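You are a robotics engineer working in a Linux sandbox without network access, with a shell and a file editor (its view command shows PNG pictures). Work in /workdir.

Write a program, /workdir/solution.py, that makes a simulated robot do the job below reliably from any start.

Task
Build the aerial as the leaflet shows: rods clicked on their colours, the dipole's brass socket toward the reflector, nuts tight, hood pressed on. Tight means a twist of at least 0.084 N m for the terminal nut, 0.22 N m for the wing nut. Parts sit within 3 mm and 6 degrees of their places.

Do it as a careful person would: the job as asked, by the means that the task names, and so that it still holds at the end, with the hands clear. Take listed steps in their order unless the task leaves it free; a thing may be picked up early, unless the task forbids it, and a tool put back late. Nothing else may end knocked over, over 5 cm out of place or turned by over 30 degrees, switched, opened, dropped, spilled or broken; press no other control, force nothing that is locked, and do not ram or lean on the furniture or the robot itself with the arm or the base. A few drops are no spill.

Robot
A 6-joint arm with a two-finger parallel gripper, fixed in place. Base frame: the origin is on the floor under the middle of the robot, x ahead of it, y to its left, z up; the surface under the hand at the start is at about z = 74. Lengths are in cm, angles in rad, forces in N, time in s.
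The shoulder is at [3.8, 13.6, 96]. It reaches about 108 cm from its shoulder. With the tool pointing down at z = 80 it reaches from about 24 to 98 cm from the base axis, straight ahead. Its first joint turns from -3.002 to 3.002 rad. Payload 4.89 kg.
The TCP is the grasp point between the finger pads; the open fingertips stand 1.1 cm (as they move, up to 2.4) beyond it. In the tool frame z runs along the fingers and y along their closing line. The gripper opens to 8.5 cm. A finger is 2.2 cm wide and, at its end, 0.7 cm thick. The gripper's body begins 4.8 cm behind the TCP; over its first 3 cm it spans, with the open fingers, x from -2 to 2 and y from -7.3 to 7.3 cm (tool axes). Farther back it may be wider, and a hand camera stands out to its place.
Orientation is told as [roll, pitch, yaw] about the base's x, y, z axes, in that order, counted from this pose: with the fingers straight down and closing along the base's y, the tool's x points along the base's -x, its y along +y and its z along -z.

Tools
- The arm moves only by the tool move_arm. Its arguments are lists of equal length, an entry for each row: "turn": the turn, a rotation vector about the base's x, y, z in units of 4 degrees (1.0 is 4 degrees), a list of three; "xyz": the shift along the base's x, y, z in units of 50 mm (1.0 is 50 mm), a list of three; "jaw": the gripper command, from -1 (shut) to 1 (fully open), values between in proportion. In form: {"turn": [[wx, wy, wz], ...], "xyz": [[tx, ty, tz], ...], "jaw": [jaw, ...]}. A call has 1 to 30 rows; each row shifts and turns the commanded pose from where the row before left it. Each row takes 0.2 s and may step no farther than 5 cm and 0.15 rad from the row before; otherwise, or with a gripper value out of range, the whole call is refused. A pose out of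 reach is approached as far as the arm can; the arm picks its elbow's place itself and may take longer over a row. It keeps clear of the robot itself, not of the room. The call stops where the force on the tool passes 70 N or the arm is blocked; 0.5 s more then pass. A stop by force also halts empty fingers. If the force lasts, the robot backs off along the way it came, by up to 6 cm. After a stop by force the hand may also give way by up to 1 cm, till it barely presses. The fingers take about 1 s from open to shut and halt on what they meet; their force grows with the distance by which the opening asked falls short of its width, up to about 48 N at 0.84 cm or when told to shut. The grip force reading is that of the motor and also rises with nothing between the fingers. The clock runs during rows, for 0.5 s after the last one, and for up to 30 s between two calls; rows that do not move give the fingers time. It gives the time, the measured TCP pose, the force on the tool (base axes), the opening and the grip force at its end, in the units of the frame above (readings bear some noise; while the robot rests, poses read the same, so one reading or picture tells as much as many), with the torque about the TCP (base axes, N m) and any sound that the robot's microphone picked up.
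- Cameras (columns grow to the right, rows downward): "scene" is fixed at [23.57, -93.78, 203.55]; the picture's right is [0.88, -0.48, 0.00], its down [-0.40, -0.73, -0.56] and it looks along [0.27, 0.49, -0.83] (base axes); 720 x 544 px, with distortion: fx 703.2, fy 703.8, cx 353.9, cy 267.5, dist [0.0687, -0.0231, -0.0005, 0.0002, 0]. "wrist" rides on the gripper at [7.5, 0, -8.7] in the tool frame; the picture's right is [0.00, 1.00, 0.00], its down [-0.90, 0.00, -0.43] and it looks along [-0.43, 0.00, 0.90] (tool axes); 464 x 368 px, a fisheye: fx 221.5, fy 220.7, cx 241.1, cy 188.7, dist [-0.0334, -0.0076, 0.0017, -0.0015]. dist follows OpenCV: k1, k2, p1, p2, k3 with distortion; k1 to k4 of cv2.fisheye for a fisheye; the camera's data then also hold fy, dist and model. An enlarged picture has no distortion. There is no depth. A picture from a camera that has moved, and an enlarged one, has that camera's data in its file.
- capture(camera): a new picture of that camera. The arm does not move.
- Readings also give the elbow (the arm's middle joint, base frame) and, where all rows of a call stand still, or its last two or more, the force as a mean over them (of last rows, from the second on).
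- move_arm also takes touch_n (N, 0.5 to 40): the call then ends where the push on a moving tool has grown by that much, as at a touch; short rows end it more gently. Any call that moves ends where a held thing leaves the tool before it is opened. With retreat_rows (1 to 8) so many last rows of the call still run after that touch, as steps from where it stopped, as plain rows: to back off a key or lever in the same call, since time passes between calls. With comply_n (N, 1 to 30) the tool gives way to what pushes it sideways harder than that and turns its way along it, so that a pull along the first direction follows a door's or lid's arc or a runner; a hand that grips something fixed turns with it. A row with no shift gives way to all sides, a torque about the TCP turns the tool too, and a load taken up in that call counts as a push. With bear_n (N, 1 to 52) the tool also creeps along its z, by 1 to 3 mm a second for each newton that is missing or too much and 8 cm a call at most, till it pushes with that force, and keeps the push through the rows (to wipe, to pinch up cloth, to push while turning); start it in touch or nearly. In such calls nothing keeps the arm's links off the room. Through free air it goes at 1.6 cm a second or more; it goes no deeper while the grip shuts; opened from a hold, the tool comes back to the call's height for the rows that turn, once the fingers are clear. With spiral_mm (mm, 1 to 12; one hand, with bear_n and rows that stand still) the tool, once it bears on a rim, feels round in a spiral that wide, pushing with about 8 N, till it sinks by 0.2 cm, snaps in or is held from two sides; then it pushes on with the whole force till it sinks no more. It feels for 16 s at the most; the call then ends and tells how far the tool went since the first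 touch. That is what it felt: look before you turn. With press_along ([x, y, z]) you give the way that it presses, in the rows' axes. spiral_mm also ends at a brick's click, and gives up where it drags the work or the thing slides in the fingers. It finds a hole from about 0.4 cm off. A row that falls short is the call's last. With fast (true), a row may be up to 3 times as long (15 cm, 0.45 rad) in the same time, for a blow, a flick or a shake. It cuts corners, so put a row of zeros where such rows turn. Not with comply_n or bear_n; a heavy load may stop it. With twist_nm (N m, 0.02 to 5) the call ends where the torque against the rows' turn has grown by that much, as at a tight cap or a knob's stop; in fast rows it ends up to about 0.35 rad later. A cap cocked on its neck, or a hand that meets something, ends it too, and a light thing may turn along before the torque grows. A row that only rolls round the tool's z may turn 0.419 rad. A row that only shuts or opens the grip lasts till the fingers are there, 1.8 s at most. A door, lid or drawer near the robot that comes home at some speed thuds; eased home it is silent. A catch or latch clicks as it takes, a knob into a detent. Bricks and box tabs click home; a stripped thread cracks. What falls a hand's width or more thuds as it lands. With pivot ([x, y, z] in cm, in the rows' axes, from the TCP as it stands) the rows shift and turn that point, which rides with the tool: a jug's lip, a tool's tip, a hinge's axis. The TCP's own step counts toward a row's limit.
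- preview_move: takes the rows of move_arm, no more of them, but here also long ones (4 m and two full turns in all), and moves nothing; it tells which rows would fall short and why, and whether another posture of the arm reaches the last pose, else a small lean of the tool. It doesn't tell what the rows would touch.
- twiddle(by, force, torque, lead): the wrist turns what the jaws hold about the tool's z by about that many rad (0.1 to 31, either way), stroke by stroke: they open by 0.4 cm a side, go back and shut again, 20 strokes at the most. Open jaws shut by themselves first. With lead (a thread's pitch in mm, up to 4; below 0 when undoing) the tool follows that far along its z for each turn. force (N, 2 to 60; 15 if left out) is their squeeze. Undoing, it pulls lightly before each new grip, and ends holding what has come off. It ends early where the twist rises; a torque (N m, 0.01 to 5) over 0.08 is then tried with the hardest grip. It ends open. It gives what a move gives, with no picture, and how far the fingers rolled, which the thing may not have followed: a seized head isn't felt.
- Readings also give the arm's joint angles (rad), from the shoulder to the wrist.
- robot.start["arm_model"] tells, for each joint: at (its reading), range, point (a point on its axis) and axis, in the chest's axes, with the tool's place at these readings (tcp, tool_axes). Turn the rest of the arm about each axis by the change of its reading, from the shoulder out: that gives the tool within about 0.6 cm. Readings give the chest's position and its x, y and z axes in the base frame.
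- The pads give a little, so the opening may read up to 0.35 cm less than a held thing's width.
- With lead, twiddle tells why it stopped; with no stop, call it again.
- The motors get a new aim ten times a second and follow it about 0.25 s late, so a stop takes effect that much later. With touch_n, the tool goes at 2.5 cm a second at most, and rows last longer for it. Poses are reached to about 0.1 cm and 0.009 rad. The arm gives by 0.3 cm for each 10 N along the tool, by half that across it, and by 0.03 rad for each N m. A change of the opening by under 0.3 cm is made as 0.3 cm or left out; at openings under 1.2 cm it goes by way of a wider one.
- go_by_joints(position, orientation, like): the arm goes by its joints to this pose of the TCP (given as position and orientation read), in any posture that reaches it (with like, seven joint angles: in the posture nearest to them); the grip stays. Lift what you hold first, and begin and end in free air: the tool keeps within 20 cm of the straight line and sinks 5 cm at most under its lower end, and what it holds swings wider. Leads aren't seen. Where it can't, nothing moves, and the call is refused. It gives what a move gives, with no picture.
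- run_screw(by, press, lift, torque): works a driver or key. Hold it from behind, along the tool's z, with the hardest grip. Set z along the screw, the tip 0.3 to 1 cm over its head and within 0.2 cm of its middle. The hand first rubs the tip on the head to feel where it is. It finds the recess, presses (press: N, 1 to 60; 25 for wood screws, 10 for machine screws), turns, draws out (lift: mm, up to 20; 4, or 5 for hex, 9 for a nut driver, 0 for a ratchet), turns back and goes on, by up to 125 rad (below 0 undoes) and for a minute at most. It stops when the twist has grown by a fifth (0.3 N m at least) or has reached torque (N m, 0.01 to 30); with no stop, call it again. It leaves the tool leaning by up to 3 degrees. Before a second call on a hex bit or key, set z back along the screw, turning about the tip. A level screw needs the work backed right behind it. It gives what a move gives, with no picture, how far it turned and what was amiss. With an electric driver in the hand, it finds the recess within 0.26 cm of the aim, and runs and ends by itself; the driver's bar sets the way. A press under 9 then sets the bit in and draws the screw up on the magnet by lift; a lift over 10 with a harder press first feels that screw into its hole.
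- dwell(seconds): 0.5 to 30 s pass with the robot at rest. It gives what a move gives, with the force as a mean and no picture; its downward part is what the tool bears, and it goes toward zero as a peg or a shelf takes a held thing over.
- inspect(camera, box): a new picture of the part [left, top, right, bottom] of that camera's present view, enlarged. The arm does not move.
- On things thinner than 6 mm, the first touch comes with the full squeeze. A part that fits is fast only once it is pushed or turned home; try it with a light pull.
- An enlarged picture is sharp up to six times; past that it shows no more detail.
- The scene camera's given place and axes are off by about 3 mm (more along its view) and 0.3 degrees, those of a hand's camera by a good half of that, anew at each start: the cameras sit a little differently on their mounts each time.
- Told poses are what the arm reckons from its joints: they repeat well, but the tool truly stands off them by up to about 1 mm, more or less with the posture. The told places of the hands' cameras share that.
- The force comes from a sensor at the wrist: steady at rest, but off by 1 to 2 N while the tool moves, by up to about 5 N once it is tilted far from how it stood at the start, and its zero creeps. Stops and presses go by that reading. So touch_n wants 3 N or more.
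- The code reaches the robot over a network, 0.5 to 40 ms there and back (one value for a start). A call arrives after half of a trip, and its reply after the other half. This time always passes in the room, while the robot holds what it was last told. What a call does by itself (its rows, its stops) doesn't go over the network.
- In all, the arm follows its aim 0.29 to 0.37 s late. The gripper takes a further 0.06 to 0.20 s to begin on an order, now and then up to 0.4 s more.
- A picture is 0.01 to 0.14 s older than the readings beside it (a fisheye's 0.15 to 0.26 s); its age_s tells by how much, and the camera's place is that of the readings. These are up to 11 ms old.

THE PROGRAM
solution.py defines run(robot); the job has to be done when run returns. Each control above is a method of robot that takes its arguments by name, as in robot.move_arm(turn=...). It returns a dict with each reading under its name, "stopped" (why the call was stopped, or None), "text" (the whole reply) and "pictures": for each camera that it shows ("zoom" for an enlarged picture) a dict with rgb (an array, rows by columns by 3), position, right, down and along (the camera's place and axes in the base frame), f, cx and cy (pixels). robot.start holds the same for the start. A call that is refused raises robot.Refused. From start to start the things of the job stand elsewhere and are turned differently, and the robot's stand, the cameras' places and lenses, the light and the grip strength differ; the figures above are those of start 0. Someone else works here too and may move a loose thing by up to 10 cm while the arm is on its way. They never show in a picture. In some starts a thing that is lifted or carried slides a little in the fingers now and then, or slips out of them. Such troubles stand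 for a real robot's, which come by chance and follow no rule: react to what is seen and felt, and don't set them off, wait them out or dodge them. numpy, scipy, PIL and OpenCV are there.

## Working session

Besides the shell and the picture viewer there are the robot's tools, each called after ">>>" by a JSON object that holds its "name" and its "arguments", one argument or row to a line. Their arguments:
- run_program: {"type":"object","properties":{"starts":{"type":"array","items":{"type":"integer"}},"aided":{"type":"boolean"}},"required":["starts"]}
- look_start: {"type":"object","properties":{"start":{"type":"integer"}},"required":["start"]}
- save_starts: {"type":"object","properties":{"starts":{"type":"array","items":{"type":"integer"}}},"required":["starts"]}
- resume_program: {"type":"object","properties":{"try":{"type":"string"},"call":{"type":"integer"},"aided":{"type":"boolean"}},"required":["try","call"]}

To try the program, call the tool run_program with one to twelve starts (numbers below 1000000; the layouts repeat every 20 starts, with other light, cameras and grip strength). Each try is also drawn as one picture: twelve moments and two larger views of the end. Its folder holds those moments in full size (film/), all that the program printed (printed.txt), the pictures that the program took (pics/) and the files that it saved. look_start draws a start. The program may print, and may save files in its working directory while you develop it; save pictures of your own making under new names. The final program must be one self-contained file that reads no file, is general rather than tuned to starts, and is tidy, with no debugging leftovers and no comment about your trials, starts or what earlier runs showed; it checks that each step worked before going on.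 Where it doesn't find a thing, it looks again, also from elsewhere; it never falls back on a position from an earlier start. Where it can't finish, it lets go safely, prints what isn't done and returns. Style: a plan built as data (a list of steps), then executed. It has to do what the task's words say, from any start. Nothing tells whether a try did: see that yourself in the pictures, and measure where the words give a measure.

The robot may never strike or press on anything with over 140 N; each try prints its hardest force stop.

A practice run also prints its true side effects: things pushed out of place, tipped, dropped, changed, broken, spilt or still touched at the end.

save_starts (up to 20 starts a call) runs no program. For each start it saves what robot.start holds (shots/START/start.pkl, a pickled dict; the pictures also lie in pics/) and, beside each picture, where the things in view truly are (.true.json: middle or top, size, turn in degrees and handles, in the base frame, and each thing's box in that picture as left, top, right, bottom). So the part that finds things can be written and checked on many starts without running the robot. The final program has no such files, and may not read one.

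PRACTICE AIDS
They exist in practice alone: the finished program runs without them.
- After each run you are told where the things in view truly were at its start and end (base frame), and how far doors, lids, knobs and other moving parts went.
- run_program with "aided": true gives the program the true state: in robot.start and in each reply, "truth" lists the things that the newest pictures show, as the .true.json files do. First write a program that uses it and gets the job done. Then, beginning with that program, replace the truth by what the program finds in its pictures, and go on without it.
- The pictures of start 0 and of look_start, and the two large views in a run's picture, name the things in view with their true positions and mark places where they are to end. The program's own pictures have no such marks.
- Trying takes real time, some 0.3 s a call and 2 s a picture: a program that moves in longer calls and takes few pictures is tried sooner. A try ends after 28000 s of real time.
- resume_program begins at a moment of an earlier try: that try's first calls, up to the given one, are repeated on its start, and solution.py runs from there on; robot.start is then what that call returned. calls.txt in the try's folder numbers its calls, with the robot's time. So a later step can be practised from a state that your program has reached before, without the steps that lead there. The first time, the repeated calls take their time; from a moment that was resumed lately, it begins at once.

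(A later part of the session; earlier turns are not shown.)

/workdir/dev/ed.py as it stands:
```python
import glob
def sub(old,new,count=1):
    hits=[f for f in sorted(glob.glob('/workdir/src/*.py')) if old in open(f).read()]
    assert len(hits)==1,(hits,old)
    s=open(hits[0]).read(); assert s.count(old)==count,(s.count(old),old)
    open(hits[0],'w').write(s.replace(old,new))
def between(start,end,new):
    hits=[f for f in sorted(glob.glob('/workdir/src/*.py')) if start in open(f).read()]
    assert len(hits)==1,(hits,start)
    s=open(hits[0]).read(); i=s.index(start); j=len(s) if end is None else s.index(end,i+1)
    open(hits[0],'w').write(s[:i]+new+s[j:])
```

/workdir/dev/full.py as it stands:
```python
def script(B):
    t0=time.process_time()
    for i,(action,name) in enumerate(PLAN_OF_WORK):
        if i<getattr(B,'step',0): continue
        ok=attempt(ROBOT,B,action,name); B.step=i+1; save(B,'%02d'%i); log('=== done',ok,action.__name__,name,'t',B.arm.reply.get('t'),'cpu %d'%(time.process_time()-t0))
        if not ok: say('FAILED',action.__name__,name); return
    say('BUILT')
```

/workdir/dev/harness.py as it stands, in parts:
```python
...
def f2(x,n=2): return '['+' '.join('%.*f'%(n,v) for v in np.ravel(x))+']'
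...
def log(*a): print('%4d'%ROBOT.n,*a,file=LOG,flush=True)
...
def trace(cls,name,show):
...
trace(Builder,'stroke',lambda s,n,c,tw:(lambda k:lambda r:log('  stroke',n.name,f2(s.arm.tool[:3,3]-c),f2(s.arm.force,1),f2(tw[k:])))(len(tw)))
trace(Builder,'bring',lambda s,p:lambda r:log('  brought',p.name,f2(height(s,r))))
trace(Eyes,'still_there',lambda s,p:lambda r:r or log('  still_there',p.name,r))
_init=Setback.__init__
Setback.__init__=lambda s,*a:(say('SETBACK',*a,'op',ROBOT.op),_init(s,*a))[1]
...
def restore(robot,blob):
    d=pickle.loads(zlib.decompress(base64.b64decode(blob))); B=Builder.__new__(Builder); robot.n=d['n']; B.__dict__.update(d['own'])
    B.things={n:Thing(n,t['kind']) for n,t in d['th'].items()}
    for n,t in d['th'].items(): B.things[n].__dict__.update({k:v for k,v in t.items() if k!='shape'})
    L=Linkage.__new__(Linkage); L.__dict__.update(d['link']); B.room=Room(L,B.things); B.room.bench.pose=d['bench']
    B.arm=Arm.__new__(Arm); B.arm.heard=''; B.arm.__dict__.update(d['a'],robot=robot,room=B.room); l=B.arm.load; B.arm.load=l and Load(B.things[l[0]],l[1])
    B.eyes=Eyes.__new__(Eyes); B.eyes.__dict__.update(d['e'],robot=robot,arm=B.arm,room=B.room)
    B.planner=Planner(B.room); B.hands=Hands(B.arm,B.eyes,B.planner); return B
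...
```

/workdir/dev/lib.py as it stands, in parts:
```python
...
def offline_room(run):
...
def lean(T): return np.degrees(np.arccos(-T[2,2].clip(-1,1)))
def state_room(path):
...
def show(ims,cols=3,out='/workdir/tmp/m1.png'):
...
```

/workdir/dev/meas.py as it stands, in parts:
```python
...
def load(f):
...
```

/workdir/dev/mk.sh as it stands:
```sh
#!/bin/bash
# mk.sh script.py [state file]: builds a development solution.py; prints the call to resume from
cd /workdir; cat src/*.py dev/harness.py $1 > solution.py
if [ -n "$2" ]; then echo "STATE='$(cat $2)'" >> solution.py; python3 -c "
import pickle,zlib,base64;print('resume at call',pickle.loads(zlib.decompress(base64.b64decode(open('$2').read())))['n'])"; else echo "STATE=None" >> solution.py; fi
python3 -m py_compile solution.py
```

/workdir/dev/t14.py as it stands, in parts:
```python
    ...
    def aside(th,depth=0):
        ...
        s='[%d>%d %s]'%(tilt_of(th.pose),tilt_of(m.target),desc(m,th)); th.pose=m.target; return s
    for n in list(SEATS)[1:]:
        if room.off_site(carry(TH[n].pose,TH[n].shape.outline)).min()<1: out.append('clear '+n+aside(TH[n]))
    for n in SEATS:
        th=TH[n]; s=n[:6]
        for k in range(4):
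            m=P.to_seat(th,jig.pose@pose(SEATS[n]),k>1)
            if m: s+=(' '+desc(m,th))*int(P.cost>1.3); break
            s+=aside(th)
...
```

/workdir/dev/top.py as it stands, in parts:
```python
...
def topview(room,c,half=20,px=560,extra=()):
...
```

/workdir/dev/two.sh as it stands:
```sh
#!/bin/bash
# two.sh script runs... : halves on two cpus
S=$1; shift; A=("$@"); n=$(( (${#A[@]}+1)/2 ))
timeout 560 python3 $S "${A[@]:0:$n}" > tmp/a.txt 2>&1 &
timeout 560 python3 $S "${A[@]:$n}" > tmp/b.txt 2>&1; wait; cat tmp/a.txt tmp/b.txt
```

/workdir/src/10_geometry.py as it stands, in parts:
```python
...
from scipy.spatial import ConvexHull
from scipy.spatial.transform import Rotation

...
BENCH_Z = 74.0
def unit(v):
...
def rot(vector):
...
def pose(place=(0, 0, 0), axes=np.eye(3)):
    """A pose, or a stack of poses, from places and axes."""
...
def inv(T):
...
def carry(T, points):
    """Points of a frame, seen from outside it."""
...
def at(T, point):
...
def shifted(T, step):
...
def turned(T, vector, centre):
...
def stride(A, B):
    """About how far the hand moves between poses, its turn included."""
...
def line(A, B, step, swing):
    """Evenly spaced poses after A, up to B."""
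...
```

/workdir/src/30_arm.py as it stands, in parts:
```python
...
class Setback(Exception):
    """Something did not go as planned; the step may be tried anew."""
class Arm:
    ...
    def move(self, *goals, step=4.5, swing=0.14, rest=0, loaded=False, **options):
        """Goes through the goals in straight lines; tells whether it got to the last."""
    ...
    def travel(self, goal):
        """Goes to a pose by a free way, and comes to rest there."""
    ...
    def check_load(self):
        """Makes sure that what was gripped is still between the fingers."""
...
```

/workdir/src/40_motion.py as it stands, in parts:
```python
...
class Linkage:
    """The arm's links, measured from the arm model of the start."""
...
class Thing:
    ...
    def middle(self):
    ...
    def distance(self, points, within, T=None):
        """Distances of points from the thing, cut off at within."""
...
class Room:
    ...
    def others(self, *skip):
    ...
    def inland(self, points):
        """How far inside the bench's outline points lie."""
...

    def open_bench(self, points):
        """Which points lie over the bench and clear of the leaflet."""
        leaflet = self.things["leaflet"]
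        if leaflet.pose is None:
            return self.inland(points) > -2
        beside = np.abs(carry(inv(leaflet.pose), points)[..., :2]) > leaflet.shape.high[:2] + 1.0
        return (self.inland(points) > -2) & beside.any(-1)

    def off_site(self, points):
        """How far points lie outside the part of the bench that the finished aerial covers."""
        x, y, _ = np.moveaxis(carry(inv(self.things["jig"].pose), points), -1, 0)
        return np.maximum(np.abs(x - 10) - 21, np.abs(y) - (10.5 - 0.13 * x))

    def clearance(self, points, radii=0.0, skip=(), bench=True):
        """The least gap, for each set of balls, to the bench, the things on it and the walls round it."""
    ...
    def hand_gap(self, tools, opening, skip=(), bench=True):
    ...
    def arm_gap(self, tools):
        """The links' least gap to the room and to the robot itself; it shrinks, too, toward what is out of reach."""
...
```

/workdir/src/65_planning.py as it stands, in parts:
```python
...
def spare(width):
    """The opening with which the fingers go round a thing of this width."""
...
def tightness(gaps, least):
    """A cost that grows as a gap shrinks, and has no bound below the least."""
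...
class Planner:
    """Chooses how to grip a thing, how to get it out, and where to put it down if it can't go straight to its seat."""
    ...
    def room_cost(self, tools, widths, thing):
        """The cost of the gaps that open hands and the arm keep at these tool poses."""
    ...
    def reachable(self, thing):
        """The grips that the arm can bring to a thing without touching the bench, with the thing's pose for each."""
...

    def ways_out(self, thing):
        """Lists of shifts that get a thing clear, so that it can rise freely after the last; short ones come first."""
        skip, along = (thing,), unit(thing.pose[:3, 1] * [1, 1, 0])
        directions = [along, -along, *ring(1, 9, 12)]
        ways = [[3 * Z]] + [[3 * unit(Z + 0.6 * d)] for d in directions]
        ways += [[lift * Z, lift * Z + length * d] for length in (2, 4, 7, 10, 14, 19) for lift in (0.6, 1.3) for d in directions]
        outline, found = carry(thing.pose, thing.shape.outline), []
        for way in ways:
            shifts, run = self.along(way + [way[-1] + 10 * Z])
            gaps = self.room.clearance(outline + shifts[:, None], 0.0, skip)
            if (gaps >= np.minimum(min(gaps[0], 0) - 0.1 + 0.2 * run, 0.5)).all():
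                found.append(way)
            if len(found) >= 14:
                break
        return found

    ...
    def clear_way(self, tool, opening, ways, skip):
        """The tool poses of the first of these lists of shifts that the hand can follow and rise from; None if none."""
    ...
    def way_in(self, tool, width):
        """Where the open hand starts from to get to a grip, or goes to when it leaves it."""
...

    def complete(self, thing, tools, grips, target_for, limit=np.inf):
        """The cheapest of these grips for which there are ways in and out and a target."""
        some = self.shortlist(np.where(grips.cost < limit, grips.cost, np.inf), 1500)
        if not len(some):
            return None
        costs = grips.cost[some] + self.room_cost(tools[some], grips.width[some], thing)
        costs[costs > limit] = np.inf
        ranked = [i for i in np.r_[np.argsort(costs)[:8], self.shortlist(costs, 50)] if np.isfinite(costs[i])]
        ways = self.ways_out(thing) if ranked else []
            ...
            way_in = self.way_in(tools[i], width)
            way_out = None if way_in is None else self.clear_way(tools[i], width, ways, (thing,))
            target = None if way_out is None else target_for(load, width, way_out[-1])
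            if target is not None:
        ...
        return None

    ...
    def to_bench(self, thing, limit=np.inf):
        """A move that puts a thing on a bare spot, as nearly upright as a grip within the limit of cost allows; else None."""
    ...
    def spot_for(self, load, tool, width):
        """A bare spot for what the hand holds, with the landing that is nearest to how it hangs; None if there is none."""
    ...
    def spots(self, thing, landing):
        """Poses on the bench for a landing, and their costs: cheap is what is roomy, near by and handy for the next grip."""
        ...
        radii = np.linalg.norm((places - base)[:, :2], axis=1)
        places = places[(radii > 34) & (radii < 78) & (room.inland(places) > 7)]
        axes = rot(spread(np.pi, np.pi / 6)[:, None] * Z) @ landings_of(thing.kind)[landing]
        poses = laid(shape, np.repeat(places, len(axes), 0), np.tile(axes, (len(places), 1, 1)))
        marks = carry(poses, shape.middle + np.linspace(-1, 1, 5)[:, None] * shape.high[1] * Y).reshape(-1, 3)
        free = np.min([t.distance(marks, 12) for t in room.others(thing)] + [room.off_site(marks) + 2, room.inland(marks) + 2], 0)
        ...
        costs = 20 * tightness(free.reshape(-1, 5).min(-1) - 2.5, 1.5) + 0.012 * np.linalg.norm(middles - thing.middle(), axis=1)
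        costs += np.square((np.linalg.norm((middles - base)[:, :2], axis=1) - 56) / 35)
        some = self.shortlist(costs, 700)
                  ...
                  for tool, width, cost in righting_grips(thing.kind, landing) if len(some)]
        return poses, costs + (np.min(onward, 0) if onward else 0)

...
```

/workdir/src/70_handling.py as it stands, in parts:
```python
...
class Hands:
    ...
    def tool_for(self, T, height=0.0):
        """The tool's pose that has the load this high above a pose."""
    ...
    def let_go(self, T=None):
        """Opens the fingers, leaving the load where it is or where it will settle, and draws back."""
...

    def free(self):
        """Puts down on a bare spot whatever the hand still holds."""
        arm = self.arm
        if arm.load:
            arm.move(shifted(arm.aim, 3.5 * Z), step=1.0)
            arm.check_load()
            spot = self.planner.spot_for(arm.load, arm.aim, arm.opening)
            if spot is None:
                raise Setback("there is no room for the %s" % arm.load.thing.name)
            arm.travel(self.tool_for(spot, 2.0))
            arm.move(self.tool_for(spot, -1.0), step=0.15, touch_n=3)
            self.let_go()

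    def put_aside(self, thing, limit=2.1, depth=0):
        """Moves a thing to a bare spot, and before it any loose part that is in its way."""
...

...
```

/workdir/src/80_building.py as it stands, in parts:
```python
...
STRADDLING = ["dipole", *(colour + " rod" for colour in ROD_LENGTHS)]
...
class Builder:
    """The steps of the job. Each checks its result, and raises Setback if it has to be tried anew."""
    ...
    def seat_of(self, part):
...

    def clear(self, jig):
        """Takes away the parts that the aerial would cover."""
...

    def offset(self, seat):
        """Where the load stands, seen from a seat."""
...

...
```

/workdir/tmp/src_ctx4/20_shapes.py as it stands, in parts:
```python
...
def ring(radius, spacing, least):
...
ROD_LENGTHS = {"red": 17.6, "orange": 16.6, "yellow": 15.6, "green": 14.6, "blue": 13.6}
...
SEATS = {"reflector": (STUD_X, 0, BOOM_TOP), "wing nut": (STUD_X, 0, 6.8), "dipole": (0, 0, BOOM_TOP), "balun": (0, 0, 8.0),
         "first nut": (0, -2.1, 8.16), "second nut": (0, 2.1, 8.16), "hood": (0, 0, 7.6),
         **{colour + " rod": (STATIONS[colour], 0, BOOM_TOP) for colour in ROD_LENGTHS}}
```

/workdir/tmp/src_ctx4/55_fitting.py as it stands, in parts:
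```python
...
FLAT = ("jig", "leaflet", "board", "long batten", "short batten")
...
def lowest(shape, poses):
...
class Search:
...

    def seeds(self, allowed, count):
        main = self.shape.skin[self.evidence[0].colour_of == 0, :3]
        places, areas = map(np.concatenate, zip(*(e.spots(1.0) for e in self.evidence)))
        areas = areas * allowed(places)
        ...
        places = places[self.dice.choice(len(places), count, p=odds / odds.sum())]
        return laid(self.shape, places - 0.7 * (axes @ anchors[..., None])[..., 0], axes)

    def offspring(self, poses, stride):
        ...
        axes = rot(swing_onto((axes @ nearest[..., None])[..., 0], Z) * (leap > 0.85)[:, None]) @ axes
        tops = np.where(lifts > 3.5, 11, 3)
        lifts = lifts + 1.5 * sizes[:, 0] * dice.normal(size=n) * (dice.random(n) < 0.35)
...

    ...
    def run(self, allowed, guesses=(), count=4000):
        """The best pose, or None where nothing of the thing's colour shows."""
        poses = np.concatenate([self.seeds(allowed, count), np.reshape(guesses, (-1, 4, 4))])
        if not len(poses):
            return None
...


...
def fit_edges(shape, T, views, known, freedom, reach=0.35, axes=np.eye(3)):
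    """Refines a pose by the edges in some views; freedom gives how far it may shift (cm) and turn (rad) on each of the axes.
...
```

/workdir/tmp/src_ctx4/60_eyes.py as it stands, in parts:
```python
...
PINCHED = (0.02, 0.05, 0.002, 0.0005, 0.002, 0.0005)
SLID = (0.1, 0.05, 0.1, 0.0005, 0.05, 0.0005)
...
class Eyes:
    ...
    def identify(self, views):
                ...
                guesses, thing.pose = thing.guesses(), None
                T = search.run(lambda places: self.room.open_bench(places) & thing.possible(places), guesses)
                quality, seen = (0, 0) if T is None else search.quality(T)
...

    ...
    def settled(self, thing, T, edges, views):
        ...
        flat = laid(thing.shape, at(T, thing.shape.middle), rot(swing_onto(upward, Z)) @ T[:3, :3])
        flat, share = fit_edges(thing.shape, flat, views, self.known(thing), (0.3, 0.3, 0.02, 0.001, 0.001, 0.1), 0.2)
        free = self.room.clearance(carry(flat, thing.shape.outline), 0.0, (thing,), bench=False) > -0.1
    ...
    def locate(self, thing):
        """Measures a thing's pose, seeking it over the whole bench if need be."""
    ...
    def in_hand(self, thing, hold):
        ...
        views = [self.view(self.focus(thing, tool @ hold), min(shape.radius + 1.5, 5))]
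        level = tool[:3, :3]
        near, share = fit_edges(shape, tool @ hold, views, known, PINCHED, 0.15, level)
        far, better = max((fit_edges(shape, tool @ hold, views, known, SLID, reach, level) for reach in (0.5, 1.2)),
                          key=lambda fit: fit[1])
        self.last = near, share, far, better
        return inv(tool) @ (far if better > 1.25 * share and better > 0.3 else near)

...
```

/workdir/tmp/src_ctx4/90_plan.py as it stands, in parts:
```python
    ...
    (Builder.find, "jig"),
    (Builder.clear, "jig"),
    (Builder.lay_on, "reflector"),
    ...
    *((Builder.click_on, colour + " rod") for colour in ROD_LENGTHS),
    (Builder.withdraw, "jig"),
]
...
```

View /workdir/tmp/m1.png

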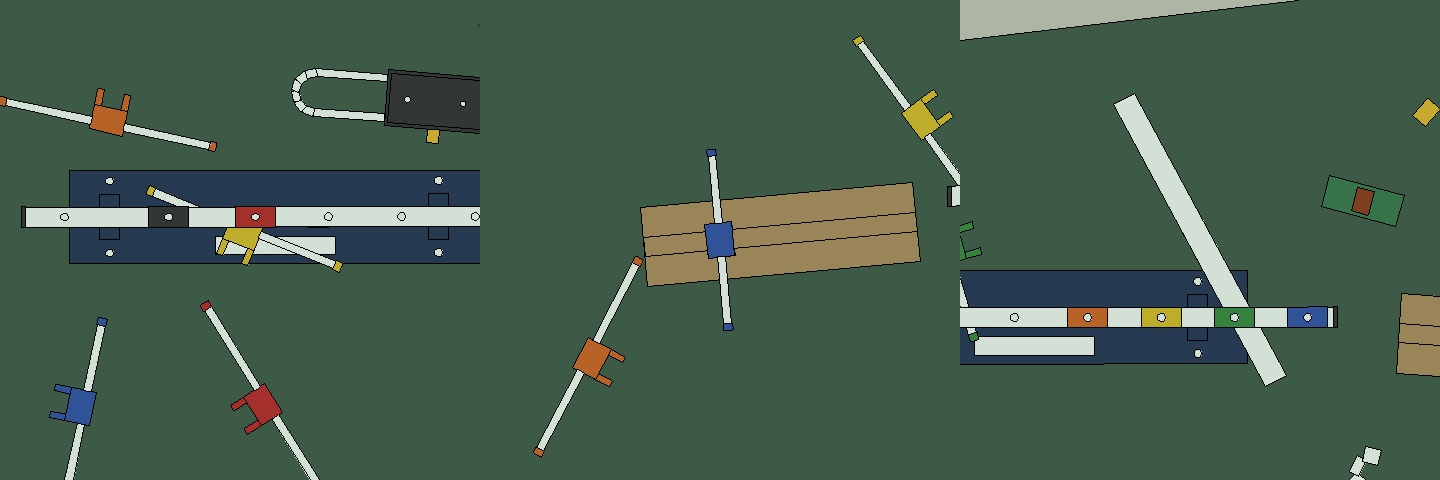

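```bash
cd /workdir; cat > dev/t23.py <<'E'
exec(open('/workdir/dev/lib.py').read())
np.set_printoptions(precision=2,suppress=True,linewidth=200)
for a in sys.argv[1:]:
    run,name=a.split(':'); room=state_room(run) if run.endswith('.txt') else offline_room(run); t=room.things[name]; P=Planner(room)
    tools,g=P.reachable(t); ok=np.isfinite(g.cost); idx=np.flatnonzero(ok); idx=idx[::max(1,len(idx)//12000)]
    c=g.cost[idx]+np.concatenate([P.room_cost(tools[i],g.width[i],t) for i in np.array_split(idx,20)])
    print(a,len(g.cost),ok.sum(),'roomy',np.isfinite(c).sum(),'of',len(idx),'own gap',room.clearance(carry(t.pose,t.shape.outline),0.,(t,),bench=False))
    W=P.ways_out(t); print('ways',[np.round(w[-1],1).tolist() for w in W])
    for j in np.argsort(c)[:8]:
        i=idx[j]
        if np.isfinite(c[j]): print('  c%.2f w%.1f lean %d'%(c[j],g.width[i],lean(tools[i])),g.tool[i][:3,3],'in',P.way_in(tools[i],g.width[i]) is not None,'out',P.clear_way(tools[i],g.width[i],W,(t,)) is not None)
    m=P.to_bench(t); print('move',m is not None)
E
timeout 300 python3 dev/t23.py "runs/023_start43:yellow rod" "runs/023_start46:blue rod" "runs/023_start49:reflector"
```

```text
runs/023_start43:yellow rod 39682 35001 roomy 1208 of 17501 own gap -0.009179068972775872
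ways [[-3.9, -1.0, 0.6], [-3.9, -1.0, 1.3], [-6.8, -1.8, 0.6], [-4.9, -4.9, 0.6], [6.8, -1.8, 0.6], [-6.8, -1.8, 1.3], [-4.9, -4.9, 1.3], [-3.7, -9.3, 0.6], [-7.1, -7.1, 0.6], [-7.1, -7.1, 1.3], [-5.2, -13.0, 0.6], [-9.9, -9.9, 0.6], [-3.6, -13.5, 0.6], [-9.9, -9.9, 1.3]]
  c0.83 w2.5 lean 33 [ 2.08  0.   -1.09] in True out True
  c0.84 w2.5 lean 33 [ 2.16  0.   -0.95] in True out True
  c0.85 w2.5 lean 38 [ 2.01  0.   -1.11] in True out True
  c0.86 w2.5 lean 23 [ 2.23  0.   -1.02] in True out True
  c0.86 w2.5 lean 38 [ 2.1   0.   -0.98] in True out True
  c0.87 w2.5 lean 28 [ 2.22  0.   -0.91] in True out True
  c0.88 w2.5 lean 43 [ 1.95  0.   -1.13] in True out True
  c0.88 w2.5 lean 33 [ 2.    0.   -1.23] in True out True
move True
runs/023_start46:blue rod 48117 26294 roomy 7860 of 13147 own gap 0.053788117927189516
ways []
  c0.48 w2.0 lean 0 [-0.    0.    2.82] in True out False
  c0.49 w2.0 lean 0 [-0.    0.13  2.82] in True out False
  c0.49 w2.0 lean 0 [ 0.   -0.13  2.82] in True out False
  c0.50 w2.0 lean 4 [-0.    0.17  2.8 ] in True out False
  c0.51 w2.0 lean 0 [ 0.   -0.25  2.82] in True out False
  c0.51 w2.0 lean 0 [-0.    0.25  2.82] in True out False
  c0.52 w2.0 lean 5 [ 0.   -0.04  2.81] in True out False
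  c0.52 w2.0 lean 4 [-0.    0.3   2.79] in True out False
move False
runs/023_start49:reflector 3897 3509 roomy 2119 of 3509 own gap 0.521616307819232
ways []
  c0.60 w1.8 lean 0 [-0.    0.84  2.13] in True out False
  c0.60 w1.8 lean 4 [-0.    0.7   2.01] in True out False
  c0.60 w1.8 lean 5 [-0.    0.99  2.07] in True out False
  c0.60 w1.8 lean 0 [-0.    0.84  1.93] in True out False
  c0.61 w1.8 lean 4 [-0.    0.72  1.81] in True out False
  c0.61 w1.8 lean 0 [-0.    1.68  2.13] in True out False
  c0.61 w1.8 lean 4 [-0.    1.54  2.09] in True out False
  c0.62 w1.8 lean 0 [-0.    1.68  1.93] in True out False
move False
```

```bash
cd /workdir; cat > tmp/t.py <<'E'
exec(open('/workdir/dev/lib.py').read())
np.set_printoptions(precision=2,suppress=True,linewidth=200)
room=offline_room('runs/023_start49'); t=room.things['reflector']; P=Planner(room)
along=unit(t.pose[:3,1]*[1,1,0]); o=carry(t.pose,t.shape.outline)
for s in (1,-1):
  for L in (7,10):
    sh,run=P.along([.6*Z,.6*Z+s*L*along,10.6*Z+s*L*along]); print(s*along,L,room.clearance(o+sh[:,None],0.,(t,)))
    for u in room.others(t):
        d=u.distance((o+sh[:,None]).reshape(-1,3),1).min()
        if d<.6: print('   ',u.name,d)
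E
timeout 100 python3 tmp/t.py
```

```text
[ 0.88  0.47 -0.  ] 7 [ 0.01  0.52  0.51  0.51  0.52  0.52  0.54  0.55  0.57  0.59  0.61  0.41 -0.11  0.19  0.49  0.2   0.2   0.2   0.2   0.53  1.17  1.78  2.36  2.97  3.    3.    3.    3.  ]
    jig 0.20071670507984662
    leaflet -0.1126669968573438
[ 0.88  0.47 -0.  ] 10 [ 0.01  0.52  0.52  0.52  0.51  0.51  0.51  0.51  0.51  0.52  0.52  0.16 -0.11 -0.13 -0.15 -0.15 -0.14 -0.1  -0.11 -0.14 -0.07 -0.14 -0.1  -0.12 -0.12  0.12  0.42  0.73  1.03  1.33  1.63  1.93]
    jig 0.512963762564241
    leaflet -0.14716164292949116
[-0.88 -0.47  0.  ] 7 [ 0.01  0.52  0.2   0.03  0.03  0.03  0.03  0.02  0.02  0.02  0.02  0.02  0.02  0.52  0.52 -0.14 -0.68 -0.66 -0.65 -0.65 -0.05  0.25  0.91  1.58  2.25  2.91  3.    3.  ]
    jig -0.6781590692238808
[-0.88 -0.47  0.  ] 10 [ 0.01  0.52  0.18  0.03  0.03  0.03  0.03  0.02  0.02  0.02  0.02  0.02  0.02  0.02  0.02  0.02  0.02  0.6   0.53 -0.14 -0.64 -0.64 -0.19  0.11  0.72  0.96  1.48  2.09  2.73  3.    3.    3.  ]
    jig -0.6410317019694054
```

```bash
cd /workdir; cat > tmp/e.py <<'E'
exec(open('/workdir/dev/ed.py').read())
between('    def ways_out(self','    def complete(self','''    def ways_out(self, thing, count=700):
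        """Lists of poses that get a thing clear, so that it can rise freely after the last; short ones come first."""
        T, dice, found = thing.pose, self.dice, []
        ways = [[shifted(T, 3 * unit(Z + d))] for d in [0 * Z, *0.6 * ring(1, 9, 12)]]
        for length in np.linspace(1, 20 ** 0.5, count) ** 2:
            lifted = shifted(T, dice.uniform(0.55, 1.8) * Z)
            direction = rot(dice.choice([0, np.pi, *dice.uniform(-np.pi, np.pi, 4)]) * Z) @ unit(T[:3, 1] * [1, 1, 0])
            yaw = dice.choice([0, dice.uniform(-1, 1)]) * min(length / 5, 0.9)
            ways.append([lifted, shifted(turned(lifted, yaw * Z, thing.middle()), length * direction)])
        for way in ways:
            poses = self.along(T, way, 10)
            gaps = self.room.clearance(carry(poses, thing.shape.outline), 0.0, (thing,))
            if (gaps >= np.clip(0.15 * stride(poses, T) - 0.3, min(gaps[0], 0) - 0.1, 0.4)).all():
                found.append(way)
            if len(found) >= 14:
                break
        return found

    @staticmethod
    def along(start, way, rise):
        """Closely spaced poses from a start along a way, and straight up from its end."""
        stops = [start, *way, shifted(way[-1], rise * Z)]
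        return np.concatenate([start[None]] + [line(a, b, 0.7, 0.06) for a, b in zip(stops, stops[1:])])

    def clear_way(self, tool, opening, ways, skip):
        """The first of these lists of tool poses that the hand can follow and rise from; None if none."""
        for way in ways:
            tools = self.along(tool, way, 3)
            gaps = np.minimum(self.room.hand_gap(tools, opening, skip), self.room.arm_gap(tools) - 0.8)
            if gaps[1:].min() >= np.clip(gaps[0] - 0.3, 0.02, 0.25):
                return way
        return None

    def way_in(self, tool, width):
        """Where the open hand starts from to get to a grip, or goes to when it leaves it."""
        ways = [[shifted(tool, length * unit(share * Z - (1 - share) * tool[:3, 2]))]
                for length in (3.5, 7, 12) for share in (0, 0.5, 1)]
        return self.clear_way(tool, spare(width), ways, ())

''')
sub('''            way_out = None if way_in is None else self.clear_way(tools[i], width, ways, (thing,))
''','''            carried = (way @ inv(thing.pose) @ tools[i] for way in ways)
            way_out = None if way_in is None else self.clear_way(tools[i], width, carried, (thing,))
''')
sub("(radii > 34) & (radii < 78)","(radii > 34) & (radii < 86)")
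E
python3 tmp/e.py; dev/two.sh dev/t14.py runs/023_start4{3,6,9} runs/023_start4{1,7,8}
```

```text
43 53 clear dipole[0>0 c0.4 w4.2 l0/0 o3]; clear red rod[88>0 c1.4 w2.5 l43/45 o3]; clear orange rod[86>0 c1.6 w2.5 l41/45 o3]; clear yellow rodBLOCKED by None ; clear blue rodBLOCKED by red rod [0>0 c0.3 w2.0 l0/0 o3] then BLOCKED by None ; reflec; wing n[89>28 c0.9 w3.7 l9/51 o2]; dipole; balun; first [90>89 c0.4 w1.3 l0/0 o3][89>0 c1.7 w1.3 l49/40 o3]; second[89>0 c1.8 w1.3 l44/45 o2]; hood; red ro; orange; yellowBLOCKED by None BLOCKED by None BLOCKED by None BLOCKED by None  FAILED; green [87>89 c0.4 w2.5 l2/0 o2][89>0 c1.4 w2.5 l45/45 o3]; blue r[87>89 c0.7 w3.0 l10/9 o3][89>0 c1.4 w2.5 l44/45 o3]
46 13 clear dipole[0>0 c0.3 w4.2 l0/0 o3]; clear red rod[88>0 c1.4 w2.5 l43/45 o3]; clear yellow rod[89>0 c1.9 w2.5 l44/45 o2]; clear green rod[87>0 c1.5 w2.5 l42/45 o3]; reflec c1.3 w1.8 l9/0 o3; wing n[90>28 c1.1 w3.7 l10/51 o2]; dipole; balun; first [90>89 c0.7 w1.3 l0/0 o3][89>0 c1.7 w1.3 l49/40 o3]; second[89>0 c1.8 w1.3 l44/45 o3]; hood; red ro; orange[86>0 c1.4 w2.5 l41/45 o3]; yellow; green ; blue r
49 18 clear red rod[88>89 c0.7 w3.0 l5/4 o3]; clear green rod[88>89 c0.8 w3.0 l5/4 o2]; reflec; wing n[90>28 c0.9 w3.7 l10/51 o2]; dipole c1.4 w4.2 l46/0 o3; balun; first [90>0 c1.8 w1.3 l40/50 o2]; second[91>89 c0.5 w1.3 l1/0 o2][89>0 c1.7 w1.3 l49/40 o3]; hood; red ro[89>0 c1.8 w2.5 l40/49 o3]; orange[88>0 c1.4 w2.5 l43/45 o3]; yellow[89>0 c2.1 w2.5 l39/50 o3]; green [89>89 c0.3 w2.5 l0/0 o3][89>0 c1.4 w2.5 l45/45 o3]; blue r[87>0 c1.4 w2.5 l42/45 o3]
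41 19 clear red rod[87>0 c1.4 w2.5 l42/45 o3]; clear yellow rod[89>89 c0.4 w2.5 l0/0 o3]; clear blue rod[88>89 c0.4 w2.5 l1/0 o3]; reflec c2.7 w1.8 l1/0 o3; wing n[90>28 c1.1 w3.7 l10/51 o3]; dipole; balun; first [91>0 c1.9 w1.3 l51/40 o3]; second[89>0 c1.9 w1.3 l49/40 o3]; hood; red ro; orange[88>0 c1.5 w2.5 l43/45 o3]; yellow[89>0 c1.9 w2.5 l40/49 o3]; green [90>0 c1.5 w2.5 l45/45 o3]; blue r[89>0 c1.4 w2.5 l45/45 o3]
47 15 clear red rod[89>0 c1.4 w2.5 l44/45 o2]; clear yellow rod[87>0 c1.4 w2.5 l42/45 o2]; clear blue rod[88>0 c1.4 w2.5 l43/45 o3]; reflec c1.6 w1.8 l1/0 o3; wing n[89>28 c1.2 w3.7 l19/41 o2]; dipole; balun; first [87>0 c1.7 w1.3 l47/40 o3]; second[89>0 c1.7 w1.3 l49/40 o3]; hood; red ro; orange[87>0 c2.0 w2.5 l32/54 o3]; yellow; green [86>0 c1.5 w2.5 l41/45 o3]; blue r
48 14 clear dipole[0>0 c0.3 w4.2 l0/0 o3]; clear red rod[88>89 c0.4 w2.5 l3/4 o3]; clear green rod[84>0 c1.5 w2.5 l39/45 o3]; reflec; wing n[91>108 c3.3 w3.7 l33/16 o3][108>28 c1.6 w3.7 l38/41 o3]; dipole; balun; first [89>0 c1.6 w1.3 l49/40 o3]; second[89>0 c1.8 w1.3 l44/45 o2]; hood; red ro[89>0 c1.4 w2.5 l45/45 o3]; orange[88>0 c1.7 w2.5 l43/45 o2]; yellow[87>0 c1.4 w2.5 l42/45 o3]; green ; blue r[88>0 c1.5 w2.5 l43/45 o2]
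```

```bash
cd /workdir; cat > tmp/t.py <<'E'
__name__='x'; exec(open('/workdir/dev/top.py').read())
room=offline_room('runs/023_start43'); P=Planner(room); TH=room.things
ims=[topview(room,room.bench.pose[:3,3],68,700)]
for n in ('dipole','red rod','orange rod'): TH[n].pose=P.to_bench(TH[n],2.4).target
ex=[]
for l in range(4):
    ps,c=P.spots(TH['yellow rod'],l); print(l,len(c),np.isfinite(c).sum()); ex.append(ps[:,:3,3])
ims.append(topview(room,room.bench.pose[:3,3],68,700,ex)); show(ims,2)
E
timeout 200 python3 tmp/t.py
```

```text
0 0 0
1 0 0
2 0 0
3 0 0
```

View /workdir/tmp/m1.png

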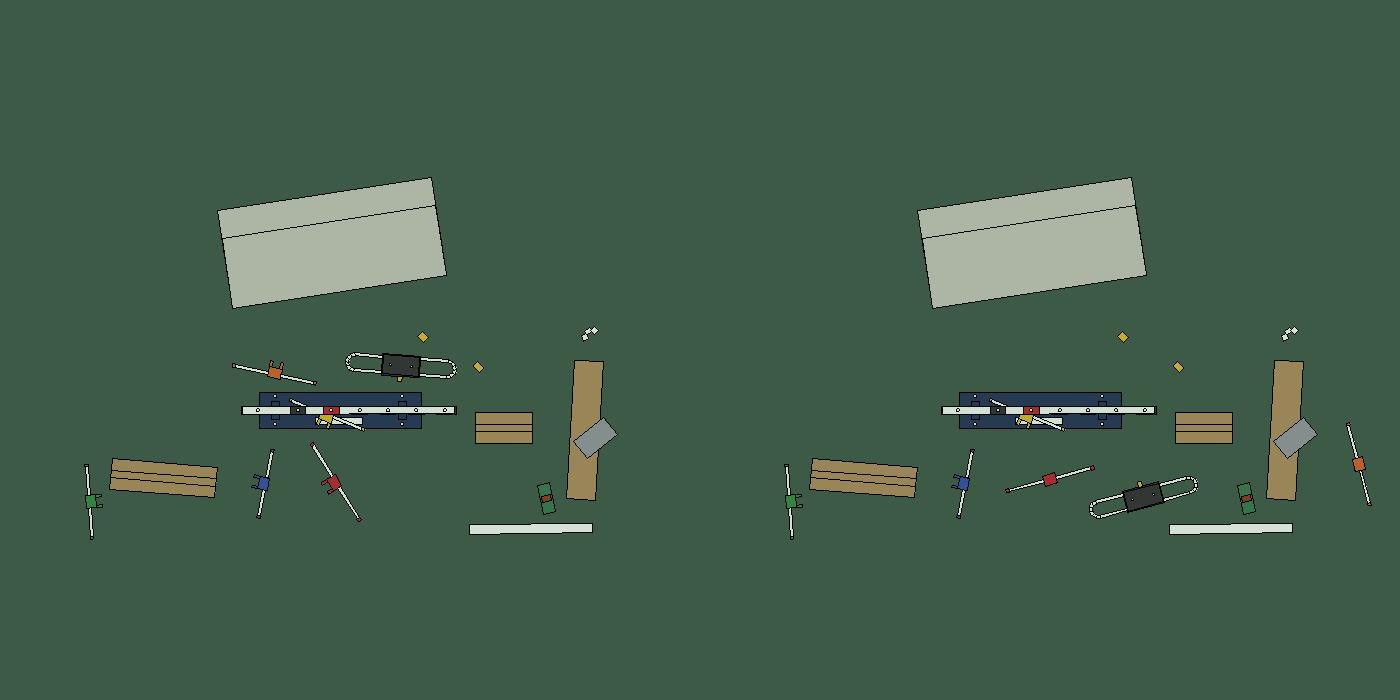

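```bash
cd /workdir; cat > tmp/e.py <<'E'
exec(open('/workdir/dev/ed.py').read())
between('        marks = carry(poses, shape.middle + np.linspace(-1, 1, 5)','        costs += np.square(','''        marks = carry(poses, shape.middle + np.linspace(-1, 1, 9)[:, None] * shape.high[1] * Y).reshape(-1, 3)
        free = np.min([t.distance(marks, 12) for t in room.others(thing)] + [room.off_site(marks), room.inland(marks)], 0)
        free = free.reshape(-1, 9).min(-1) - np.linalg.norm((shape.high - shape.low)[::2]) / 2
        middles = at(poses, shape.middle)
        costs = 20 * tightness(free, 0.7) + 0.012 * np.linalg.norm(middles - thing.middle(), axis=1)
''')
sub("(np.min(onward, 0) if onward else 0)","(np.minimum(np.min(onward, 0), 9) if onward else 0)")
sub("(radii > 34) & (radii < 86)","(radii > 34) & (radii < 90)")
between('    def clear(self','    def offset(','''    def covered_by(self, element):
        """The loose parts on the aerial's site that an element would make hard to get at."""
        place = carry(self.seat_of(element), element.shape.outline)
        outlines = {t: carry(t.pose, t.shape.outline) for t in self.room.others(element) if t.name in SEATS and not t.built}
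        return [t for t, outline in outlines.items()
                if self.room.off_site(outline).min() < 0.5 and cdist(outline[:, :2], place[:, :2]).min() < 8]

    def make_room(self, element):
        """Takes away the parts that an element would cover."""
        for _ in SEATS:
            for part in self.covered_by(element)[:1]:
                self.eyes.locate(part)
                self.hands.put_aside(part)

''')
sub("from scipy.spatial.transform","from scipy.spatial.distance import cdist\nfrom scipy.spatial.transform")
between('    (Builder.clear, "jig"),','    (Builder.withdraw','''    (Builder.make_room, "reflector"),
    (Builder.lay_on, "reflector"),
    (Builder.start_thread, "wing nut"),
    (Builder.tighten, "wing nut"),
    (Builder.make_room, "dipole"),
    (Builder.click_on, "dipole"),
    (Builder.lay_on, "balun"),
    (Builder.start_thread, "first nut"),
    (Builder.tighten, "first nut"),
    (Builder.start_thread, "second nut"),
    (Builder.tighten, "second nut"),
    (Builder.click_on, "hood"),
    *((action, colour + " rod") for colour in ROD_LENGTHS for action in (Builder.make_room, Builder.click_on)),
''')
s=open('/workdir/dev/t14.py').read()
i=s.index("    for n in list(SEATS)[1:]"); j=s.index("    for n in SEATS:")
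s=s[:i]+"    B=Builder.__new__(Builder); B.room=room; B.things=TH\n"+s[j:].replace("        th=TH[n]; s=n[:6]\n","""        th=TH[n]; s=n[:6]
        if n in STRADDLING+['reflector']:
            for u in B.covered_by(th): out.append('clear '+u.name[:6]+aside(u))
""")
open('/workdir/dev/t14.py','w').write(s)
E
python3 tmp/e.py; dev/two.sh dev/t14.py runs/023_start4{3,6,9,2} runs/023_start4{1,7,8,4} runs/023_start50 | cut -c1-700
```

```text
43 19 clear orange[86>0 c1.6 w2.5 l41/45 o3]; clear yellow[86>89 c0.9 w2.5 l33/30 o2]; clear blue r[87>0 c1.5 w2.5 l42/45 o3]; reflec; wing n[89>28 c0.9 w3.7 l9/51 o2]; clear red ro[88>0 c1.4 w2.5 l43/45 o3]; dipole; balun; first [90>89 c0.4 w1.3 l0/0 o3][89>0 c1.7 w1.3 l49/40 o3]; second[89>0 c1.8 w1.3 l44/45 o2]; hood; red ro; orange; yellow[89>0 c1.5 w2.5 l45/45 o3]; green [87>89 c0.4 w2.5 l2/0 o2][89>0 c1.4 w2.5 l45/45 o3]; blue r
46 13 clear red ro[88>0 c1.4 w2.5 l43/45 o3]; clear yellow[89>0 c1.9 w2.5 l44/45 o2]; clear green [87>0 c1.5 w2.5 l42/45 o3]; reflec c1.3 w1.8 l9/0 o3; wing n[90>28 c1.1 w3.7 l10/51 o2]; dipole; balun; first [90>89 c0.7 w1.3 l0/0 o3][89>0 c1.7 w1.3 l49/40 o3]; second[89>0 c1.8 w1.3 l44/45 o3]; hood; red ro; orange[86>0 c1.4 w2.5 l41/45 o3]; yellow; green ; blue r
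49 18 clear red ro[88>89 c0.7 w3.0 l5/4 o3]; clear green [88>89 c0.8 w3.0 l1/0 o3]; reflec; wing n[90>28 c0.9 w3.7 l10/51 o2]; dipole c1.4 w4.2 l46/0 o3; balun; first [90>0 c1.8 w1.3 l40/50 o2]; second[91>89 c0.5 w1.3 l1/0 o2][89>0 c1.7 w1.3 l49/40 o3]; hood; red ro[89>0 c1.4 w2.5 l45/45 o3]; orange[88>0 c1.4 w2.5 l43/45 o3]; yellow[89>0 c2.1 w2.5 l39/50 o3]; green [89>89 c0.3 w2.5 l0/0 o3][89>0 c1.4 w2.5 l45/45 o3]; blue r[87>0 c1.4 w2.5 l42/45 o3]
42 13 clear red ro[87>0 c1.4 w2.5 l42/45 o2]; clear yellow[87>0 c2.1 w2.5 l47/40 o2]; clear green [88>0 c1.5 w2.5 l43/45 o3]; reflec; wing n[90>28 c1.1 w3.7 l20/41 o3]; dipole[0>0 c0.3 w4.2 l0/0 o3]; balun; first [90>0 c1.8 w1.3 l45/45 o3]; second[89>0 c1.7 w1.3 l39/50 o3]; hood; red ro; orange[88>0 c1.5 w2.5 l43/45 o3]; yellow; green ; blue r[87>0 c1.5 w2.5 l42/45 o2]
41 13 clear blue r[88>89 c0.4 w2.5 l1/0 o3]; reflec c2.7 w1.8 l1/0 o3; wing n[90>28 c1.1 w3.7 l10/51 o3]; clear yellow[89>89 c0.4 w2.5 l0/0 o3]; dipole; balun; first [91>0 c1.9 w1.3 l51/40 o3]; second[89>0 c1.9 w1.3 l49/40 o3]; hood; red ro[87>0 c1.4 w2.5 l42/45 o3]; orange[88>0 c1.5 w2.5 l43/45 o3]; yellow[89>0 c1.9 w2.5 l40/49 o3]; green [90>0 c1.5 w2.5 l45/45 o3]; blue r[89>0 c1.4 w2.5 l45/45 o3]
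47 19 clear red ro[89>0 c1.4 w2.5 l44/45 o2]; clear yellow[87>0 c1.4 w2.5 l42/45 o2]; clear blue r[88>0 c1.4 w2.5 l43/45 o3]; reflec c1.6 w1.8 l1/0 o1; wing n[89>28 c1.2 w3.7 l19/41 o2]; dipole; balun; first [87>0 c1.7 w1.3 l47/40 o3]; second[89>0 c1.7 w1.3 l49/40 o3]; hood; red ro; orange[87>0 c2.0 w2.5 l32/54 o3]; yellow; green [86>0 c1.6 w2.5 l41/45 o3]; blue r
48 12 clear red ro[88>89 c0.3 w2.5 l1/0 o3]; clear green [84>0 c1.5 w2.5 l39/45 o3]; reflec; wing n[91>108 c3.3 w3.7 l33/16 o3][108>28 c1.5 w3.7 l48/31 o2]; dipole; balun; first [89>0 c1.6 w1.3 l49/40 o3]; second[89>0 c1.8 w1.3 l44/45 o2]; hood; red ro[89>0 c1.4 w2.5 l45/45 o3]; orange[88>0 c1.7 w2.5 l43/45 o2]; yellow[87>0 c1.4 w2.5 l42/45 o3]; green ; blue r[88>0 c1.5 w2.5 l43/45 o2]
44 14 clear red ro[87>89 c0.4 w2.5 l2/0 o2]; clear green [87>0 c1.4 w2.5 l42/45 o3]; reflec; wing n[90>28 c1.2 w3.7 l10/51 o3]; dipole; balun; first [89>0 c2.1 w1.3 l24/65 o3]; second[90>0 c1.8 w1.3 l40/50 o3]; hood; red ro[89>0 c1.4 w2.5 l45/45 o3]; orange[87>0 c2.0 w2.5 l32/54 o2]; yellow[88>89 c0.4 w2.5 l3/4 o3][89>0 c1.4 w2.5 l45/45 o3]; green ; blue r[87>89 c0.5 w2.5 l12/14 o2][89>0 c1.4 w2.5 l45/45 o3]
50 14 clear red ro[88>89 c0.3 w2.5 l1/0 o3]; clear yellow[89>0 c1.7 w2.5 l39/50 o2]; reflec c1.3 w1.8 l2/0 o3; wing n[89>28 c0.9 w3.7 l9/51 o3]; dipole c1.3 w4.2 l18/0 o3; balun; first [89>0 c1.6 w1.3 l49/40 o3]; second[89>89 c0.4 w1.3 l0/0 o3][89>0 c1.7 w1.3 l49/40 o3]; hood; red ro[89>0 c1.4 w2.5 l44/45 o3]; orange[90>0 c1.4 w2.5 l45/45 o2]; yellow; green [87>0 c1.5 w2.5 l42/45 o3]; blue r[87>89 c0.4 w2.5 l7/4 o2][89>0 c1.4 w2.5 l45/45 o3]
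```

```bash
cd /workdir; cat > tmp/e.py <<'E'
exec(open('/workdir/dev/ed.py').read())
sub("def seeds(self, allowed, count):","def seeds(self, allowed, count, lift):")
sub("e.spots(1.0) for e","e.spots(lift + 1.0) for e")
sub("(axes @ anchors[..., None])[..., 0], axes)","(axes @ anchors[..., None])[..., 0], axes, lift)")
sub('''        poses = np.concatenate([self.seeds(allowed, count), np.reshape(guesses, (-1, 4, 4))])
''','''        levels = [(count, 0.0)] + [(count // 4, 3.0), (count // 4, 6.0)] * (self.kind not in FLAT)
        poses = np.concatenate([self.seeds(allowed, *level) for level in levels] + [np.reshape(guesses, (-1, 4, 4))])
''')
sub("tops = np.where(lifts > 3.5, 11, 3)","tops = np.where(lifts > 2.5, 11, 3)")
between('    def open_bench(self','    def off_site(self','''    def may_hold(self, thing, points):
        """Where a thing's middle may be: over the bench, clear of the leaflet, and high only if it is on the aerial."""
        leaflet, fit = self.things["leaflet"], self.inland(points) > -2
        if leaflet.pose is not None:
            fit &= (np.abs(carry(inv(leaflet.pose), points)[..., :2]) > leaflet.shape.high[:2] + 1.0).any(-1)
        if thing.name in SEATS and self.things["jig"].pose is not None:
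            fit &= (points[..., 2] < BENCH_Z + 5) | (self.off_site(points) < 0)
        return fit

''')
sub("self.room.open_bench(places)","self.room.may_hold(thing, places)")
sub("(0.3, 0.3, 0.02, 0.001, 0.001, 0.1), 0.2)","(0.3, 0.3, 0.002, 0.001, 0.001, 0.1), 0.2)")
sub('''        level = tool[:3, :3]
        near, share = fit_edges(shape, tool @ hold, views, known, PINCHED, 0.15, level)
        far, better = max((fit_edges(shape, tool @ hold, views, known, SLID, reach, level) for reach in (0.5, 1.2)),
''','''        near, share = fit_edges(shape, tool @ hold, views, known, PINCHED, 0.15, tool[:3, :3])
        far, better = max((fit_edges(shape, tool @ hold, views, known, SLID, reach, tool[:3, :3]) for reach in (0.5, 1.2)),
''')
sub("far if better > 1.25 * share and better > 0.3 else near","far if better > share + 0.22 else near")
between('    def free(self','    def put_aside','''    def free(self):
        """Puts down whatever the hand still holds: on a bare spot, or for want of one on what is under it."""
        arm = self.arm
        if arm.load:
            arm.move(shifted(arm.aim, 3.5 * Z), step=1.0)
            arm.check_load()
            spot = self.planner.spot_for(arm.load, arm.aim, arm.opening)
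            if spot is not None:
                arm.travel(self.tool_for(spot, 2.0))
            height = lowest(arm.load.thing.shape, arm.aim @ arm.load.hold)
            arm.move(shifted(arm.aim, -(height + 1.0) * Z), step=0.15, touch_n=3)
            self.let_go()

''')
s=open('/workdir/dev/harness.py').read()
s=s.replace("trace(Builder,'bring',lambda s,p:lambda r:log('  brought',p.name,f2(height(s,r))))","trace(Builder,'bring',lambda s,p:lambda r:log('  brought',p.name,f2(s.offset(r))))")
s=s.replace("_init=Setback.__init__","""EVENTS,SHOTS=[],[]
trace(Eyes,'view',lambda s,*a:lambda r:SHOTS.append((ROBOT.n,r.tool,r.opening)))
def record(name):
    def show(s,*a):
        e=dict(what=name,name=a[0].name if a and isinstance(a[0],Thing) else None,arg=a[1:],poses={n:t.pose for n,t in s.room.things.items()},built=[n for n,t in s.room.things.items() if t.built]); k=len(SHOTS)
        def post(r):
            e.update(shots=SHOTS[k:],result=r,after={n:t.pose for n,t in s.room.things.items()},truth=ROBOT.truth,C=s.correction,gains=s.gains,bench=s.room.bench.pose,tool=s.arm.tool); EVENTS.append(e)
            with open('events.pkl','ab') as f: pickle.dump(e,f)
        return post
    trace(Eyes,name,show)
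for _n in ('study','in_hand','still_there','survey'): record(_n)
_init=Setback.__init__""")
s=s.replace("L=Linkage.__new__(Linkage); L.__dict__.update(d['link']); B.room","L=Linkage.__new__(Linkage); L.__dict__.update(d['link']); B.room")
open('/workdir/dev/harness.py','w').write(s)
E
python3 tmp/e.py
dev/mk.sh dev/full.py
```

```text
(no output)
```

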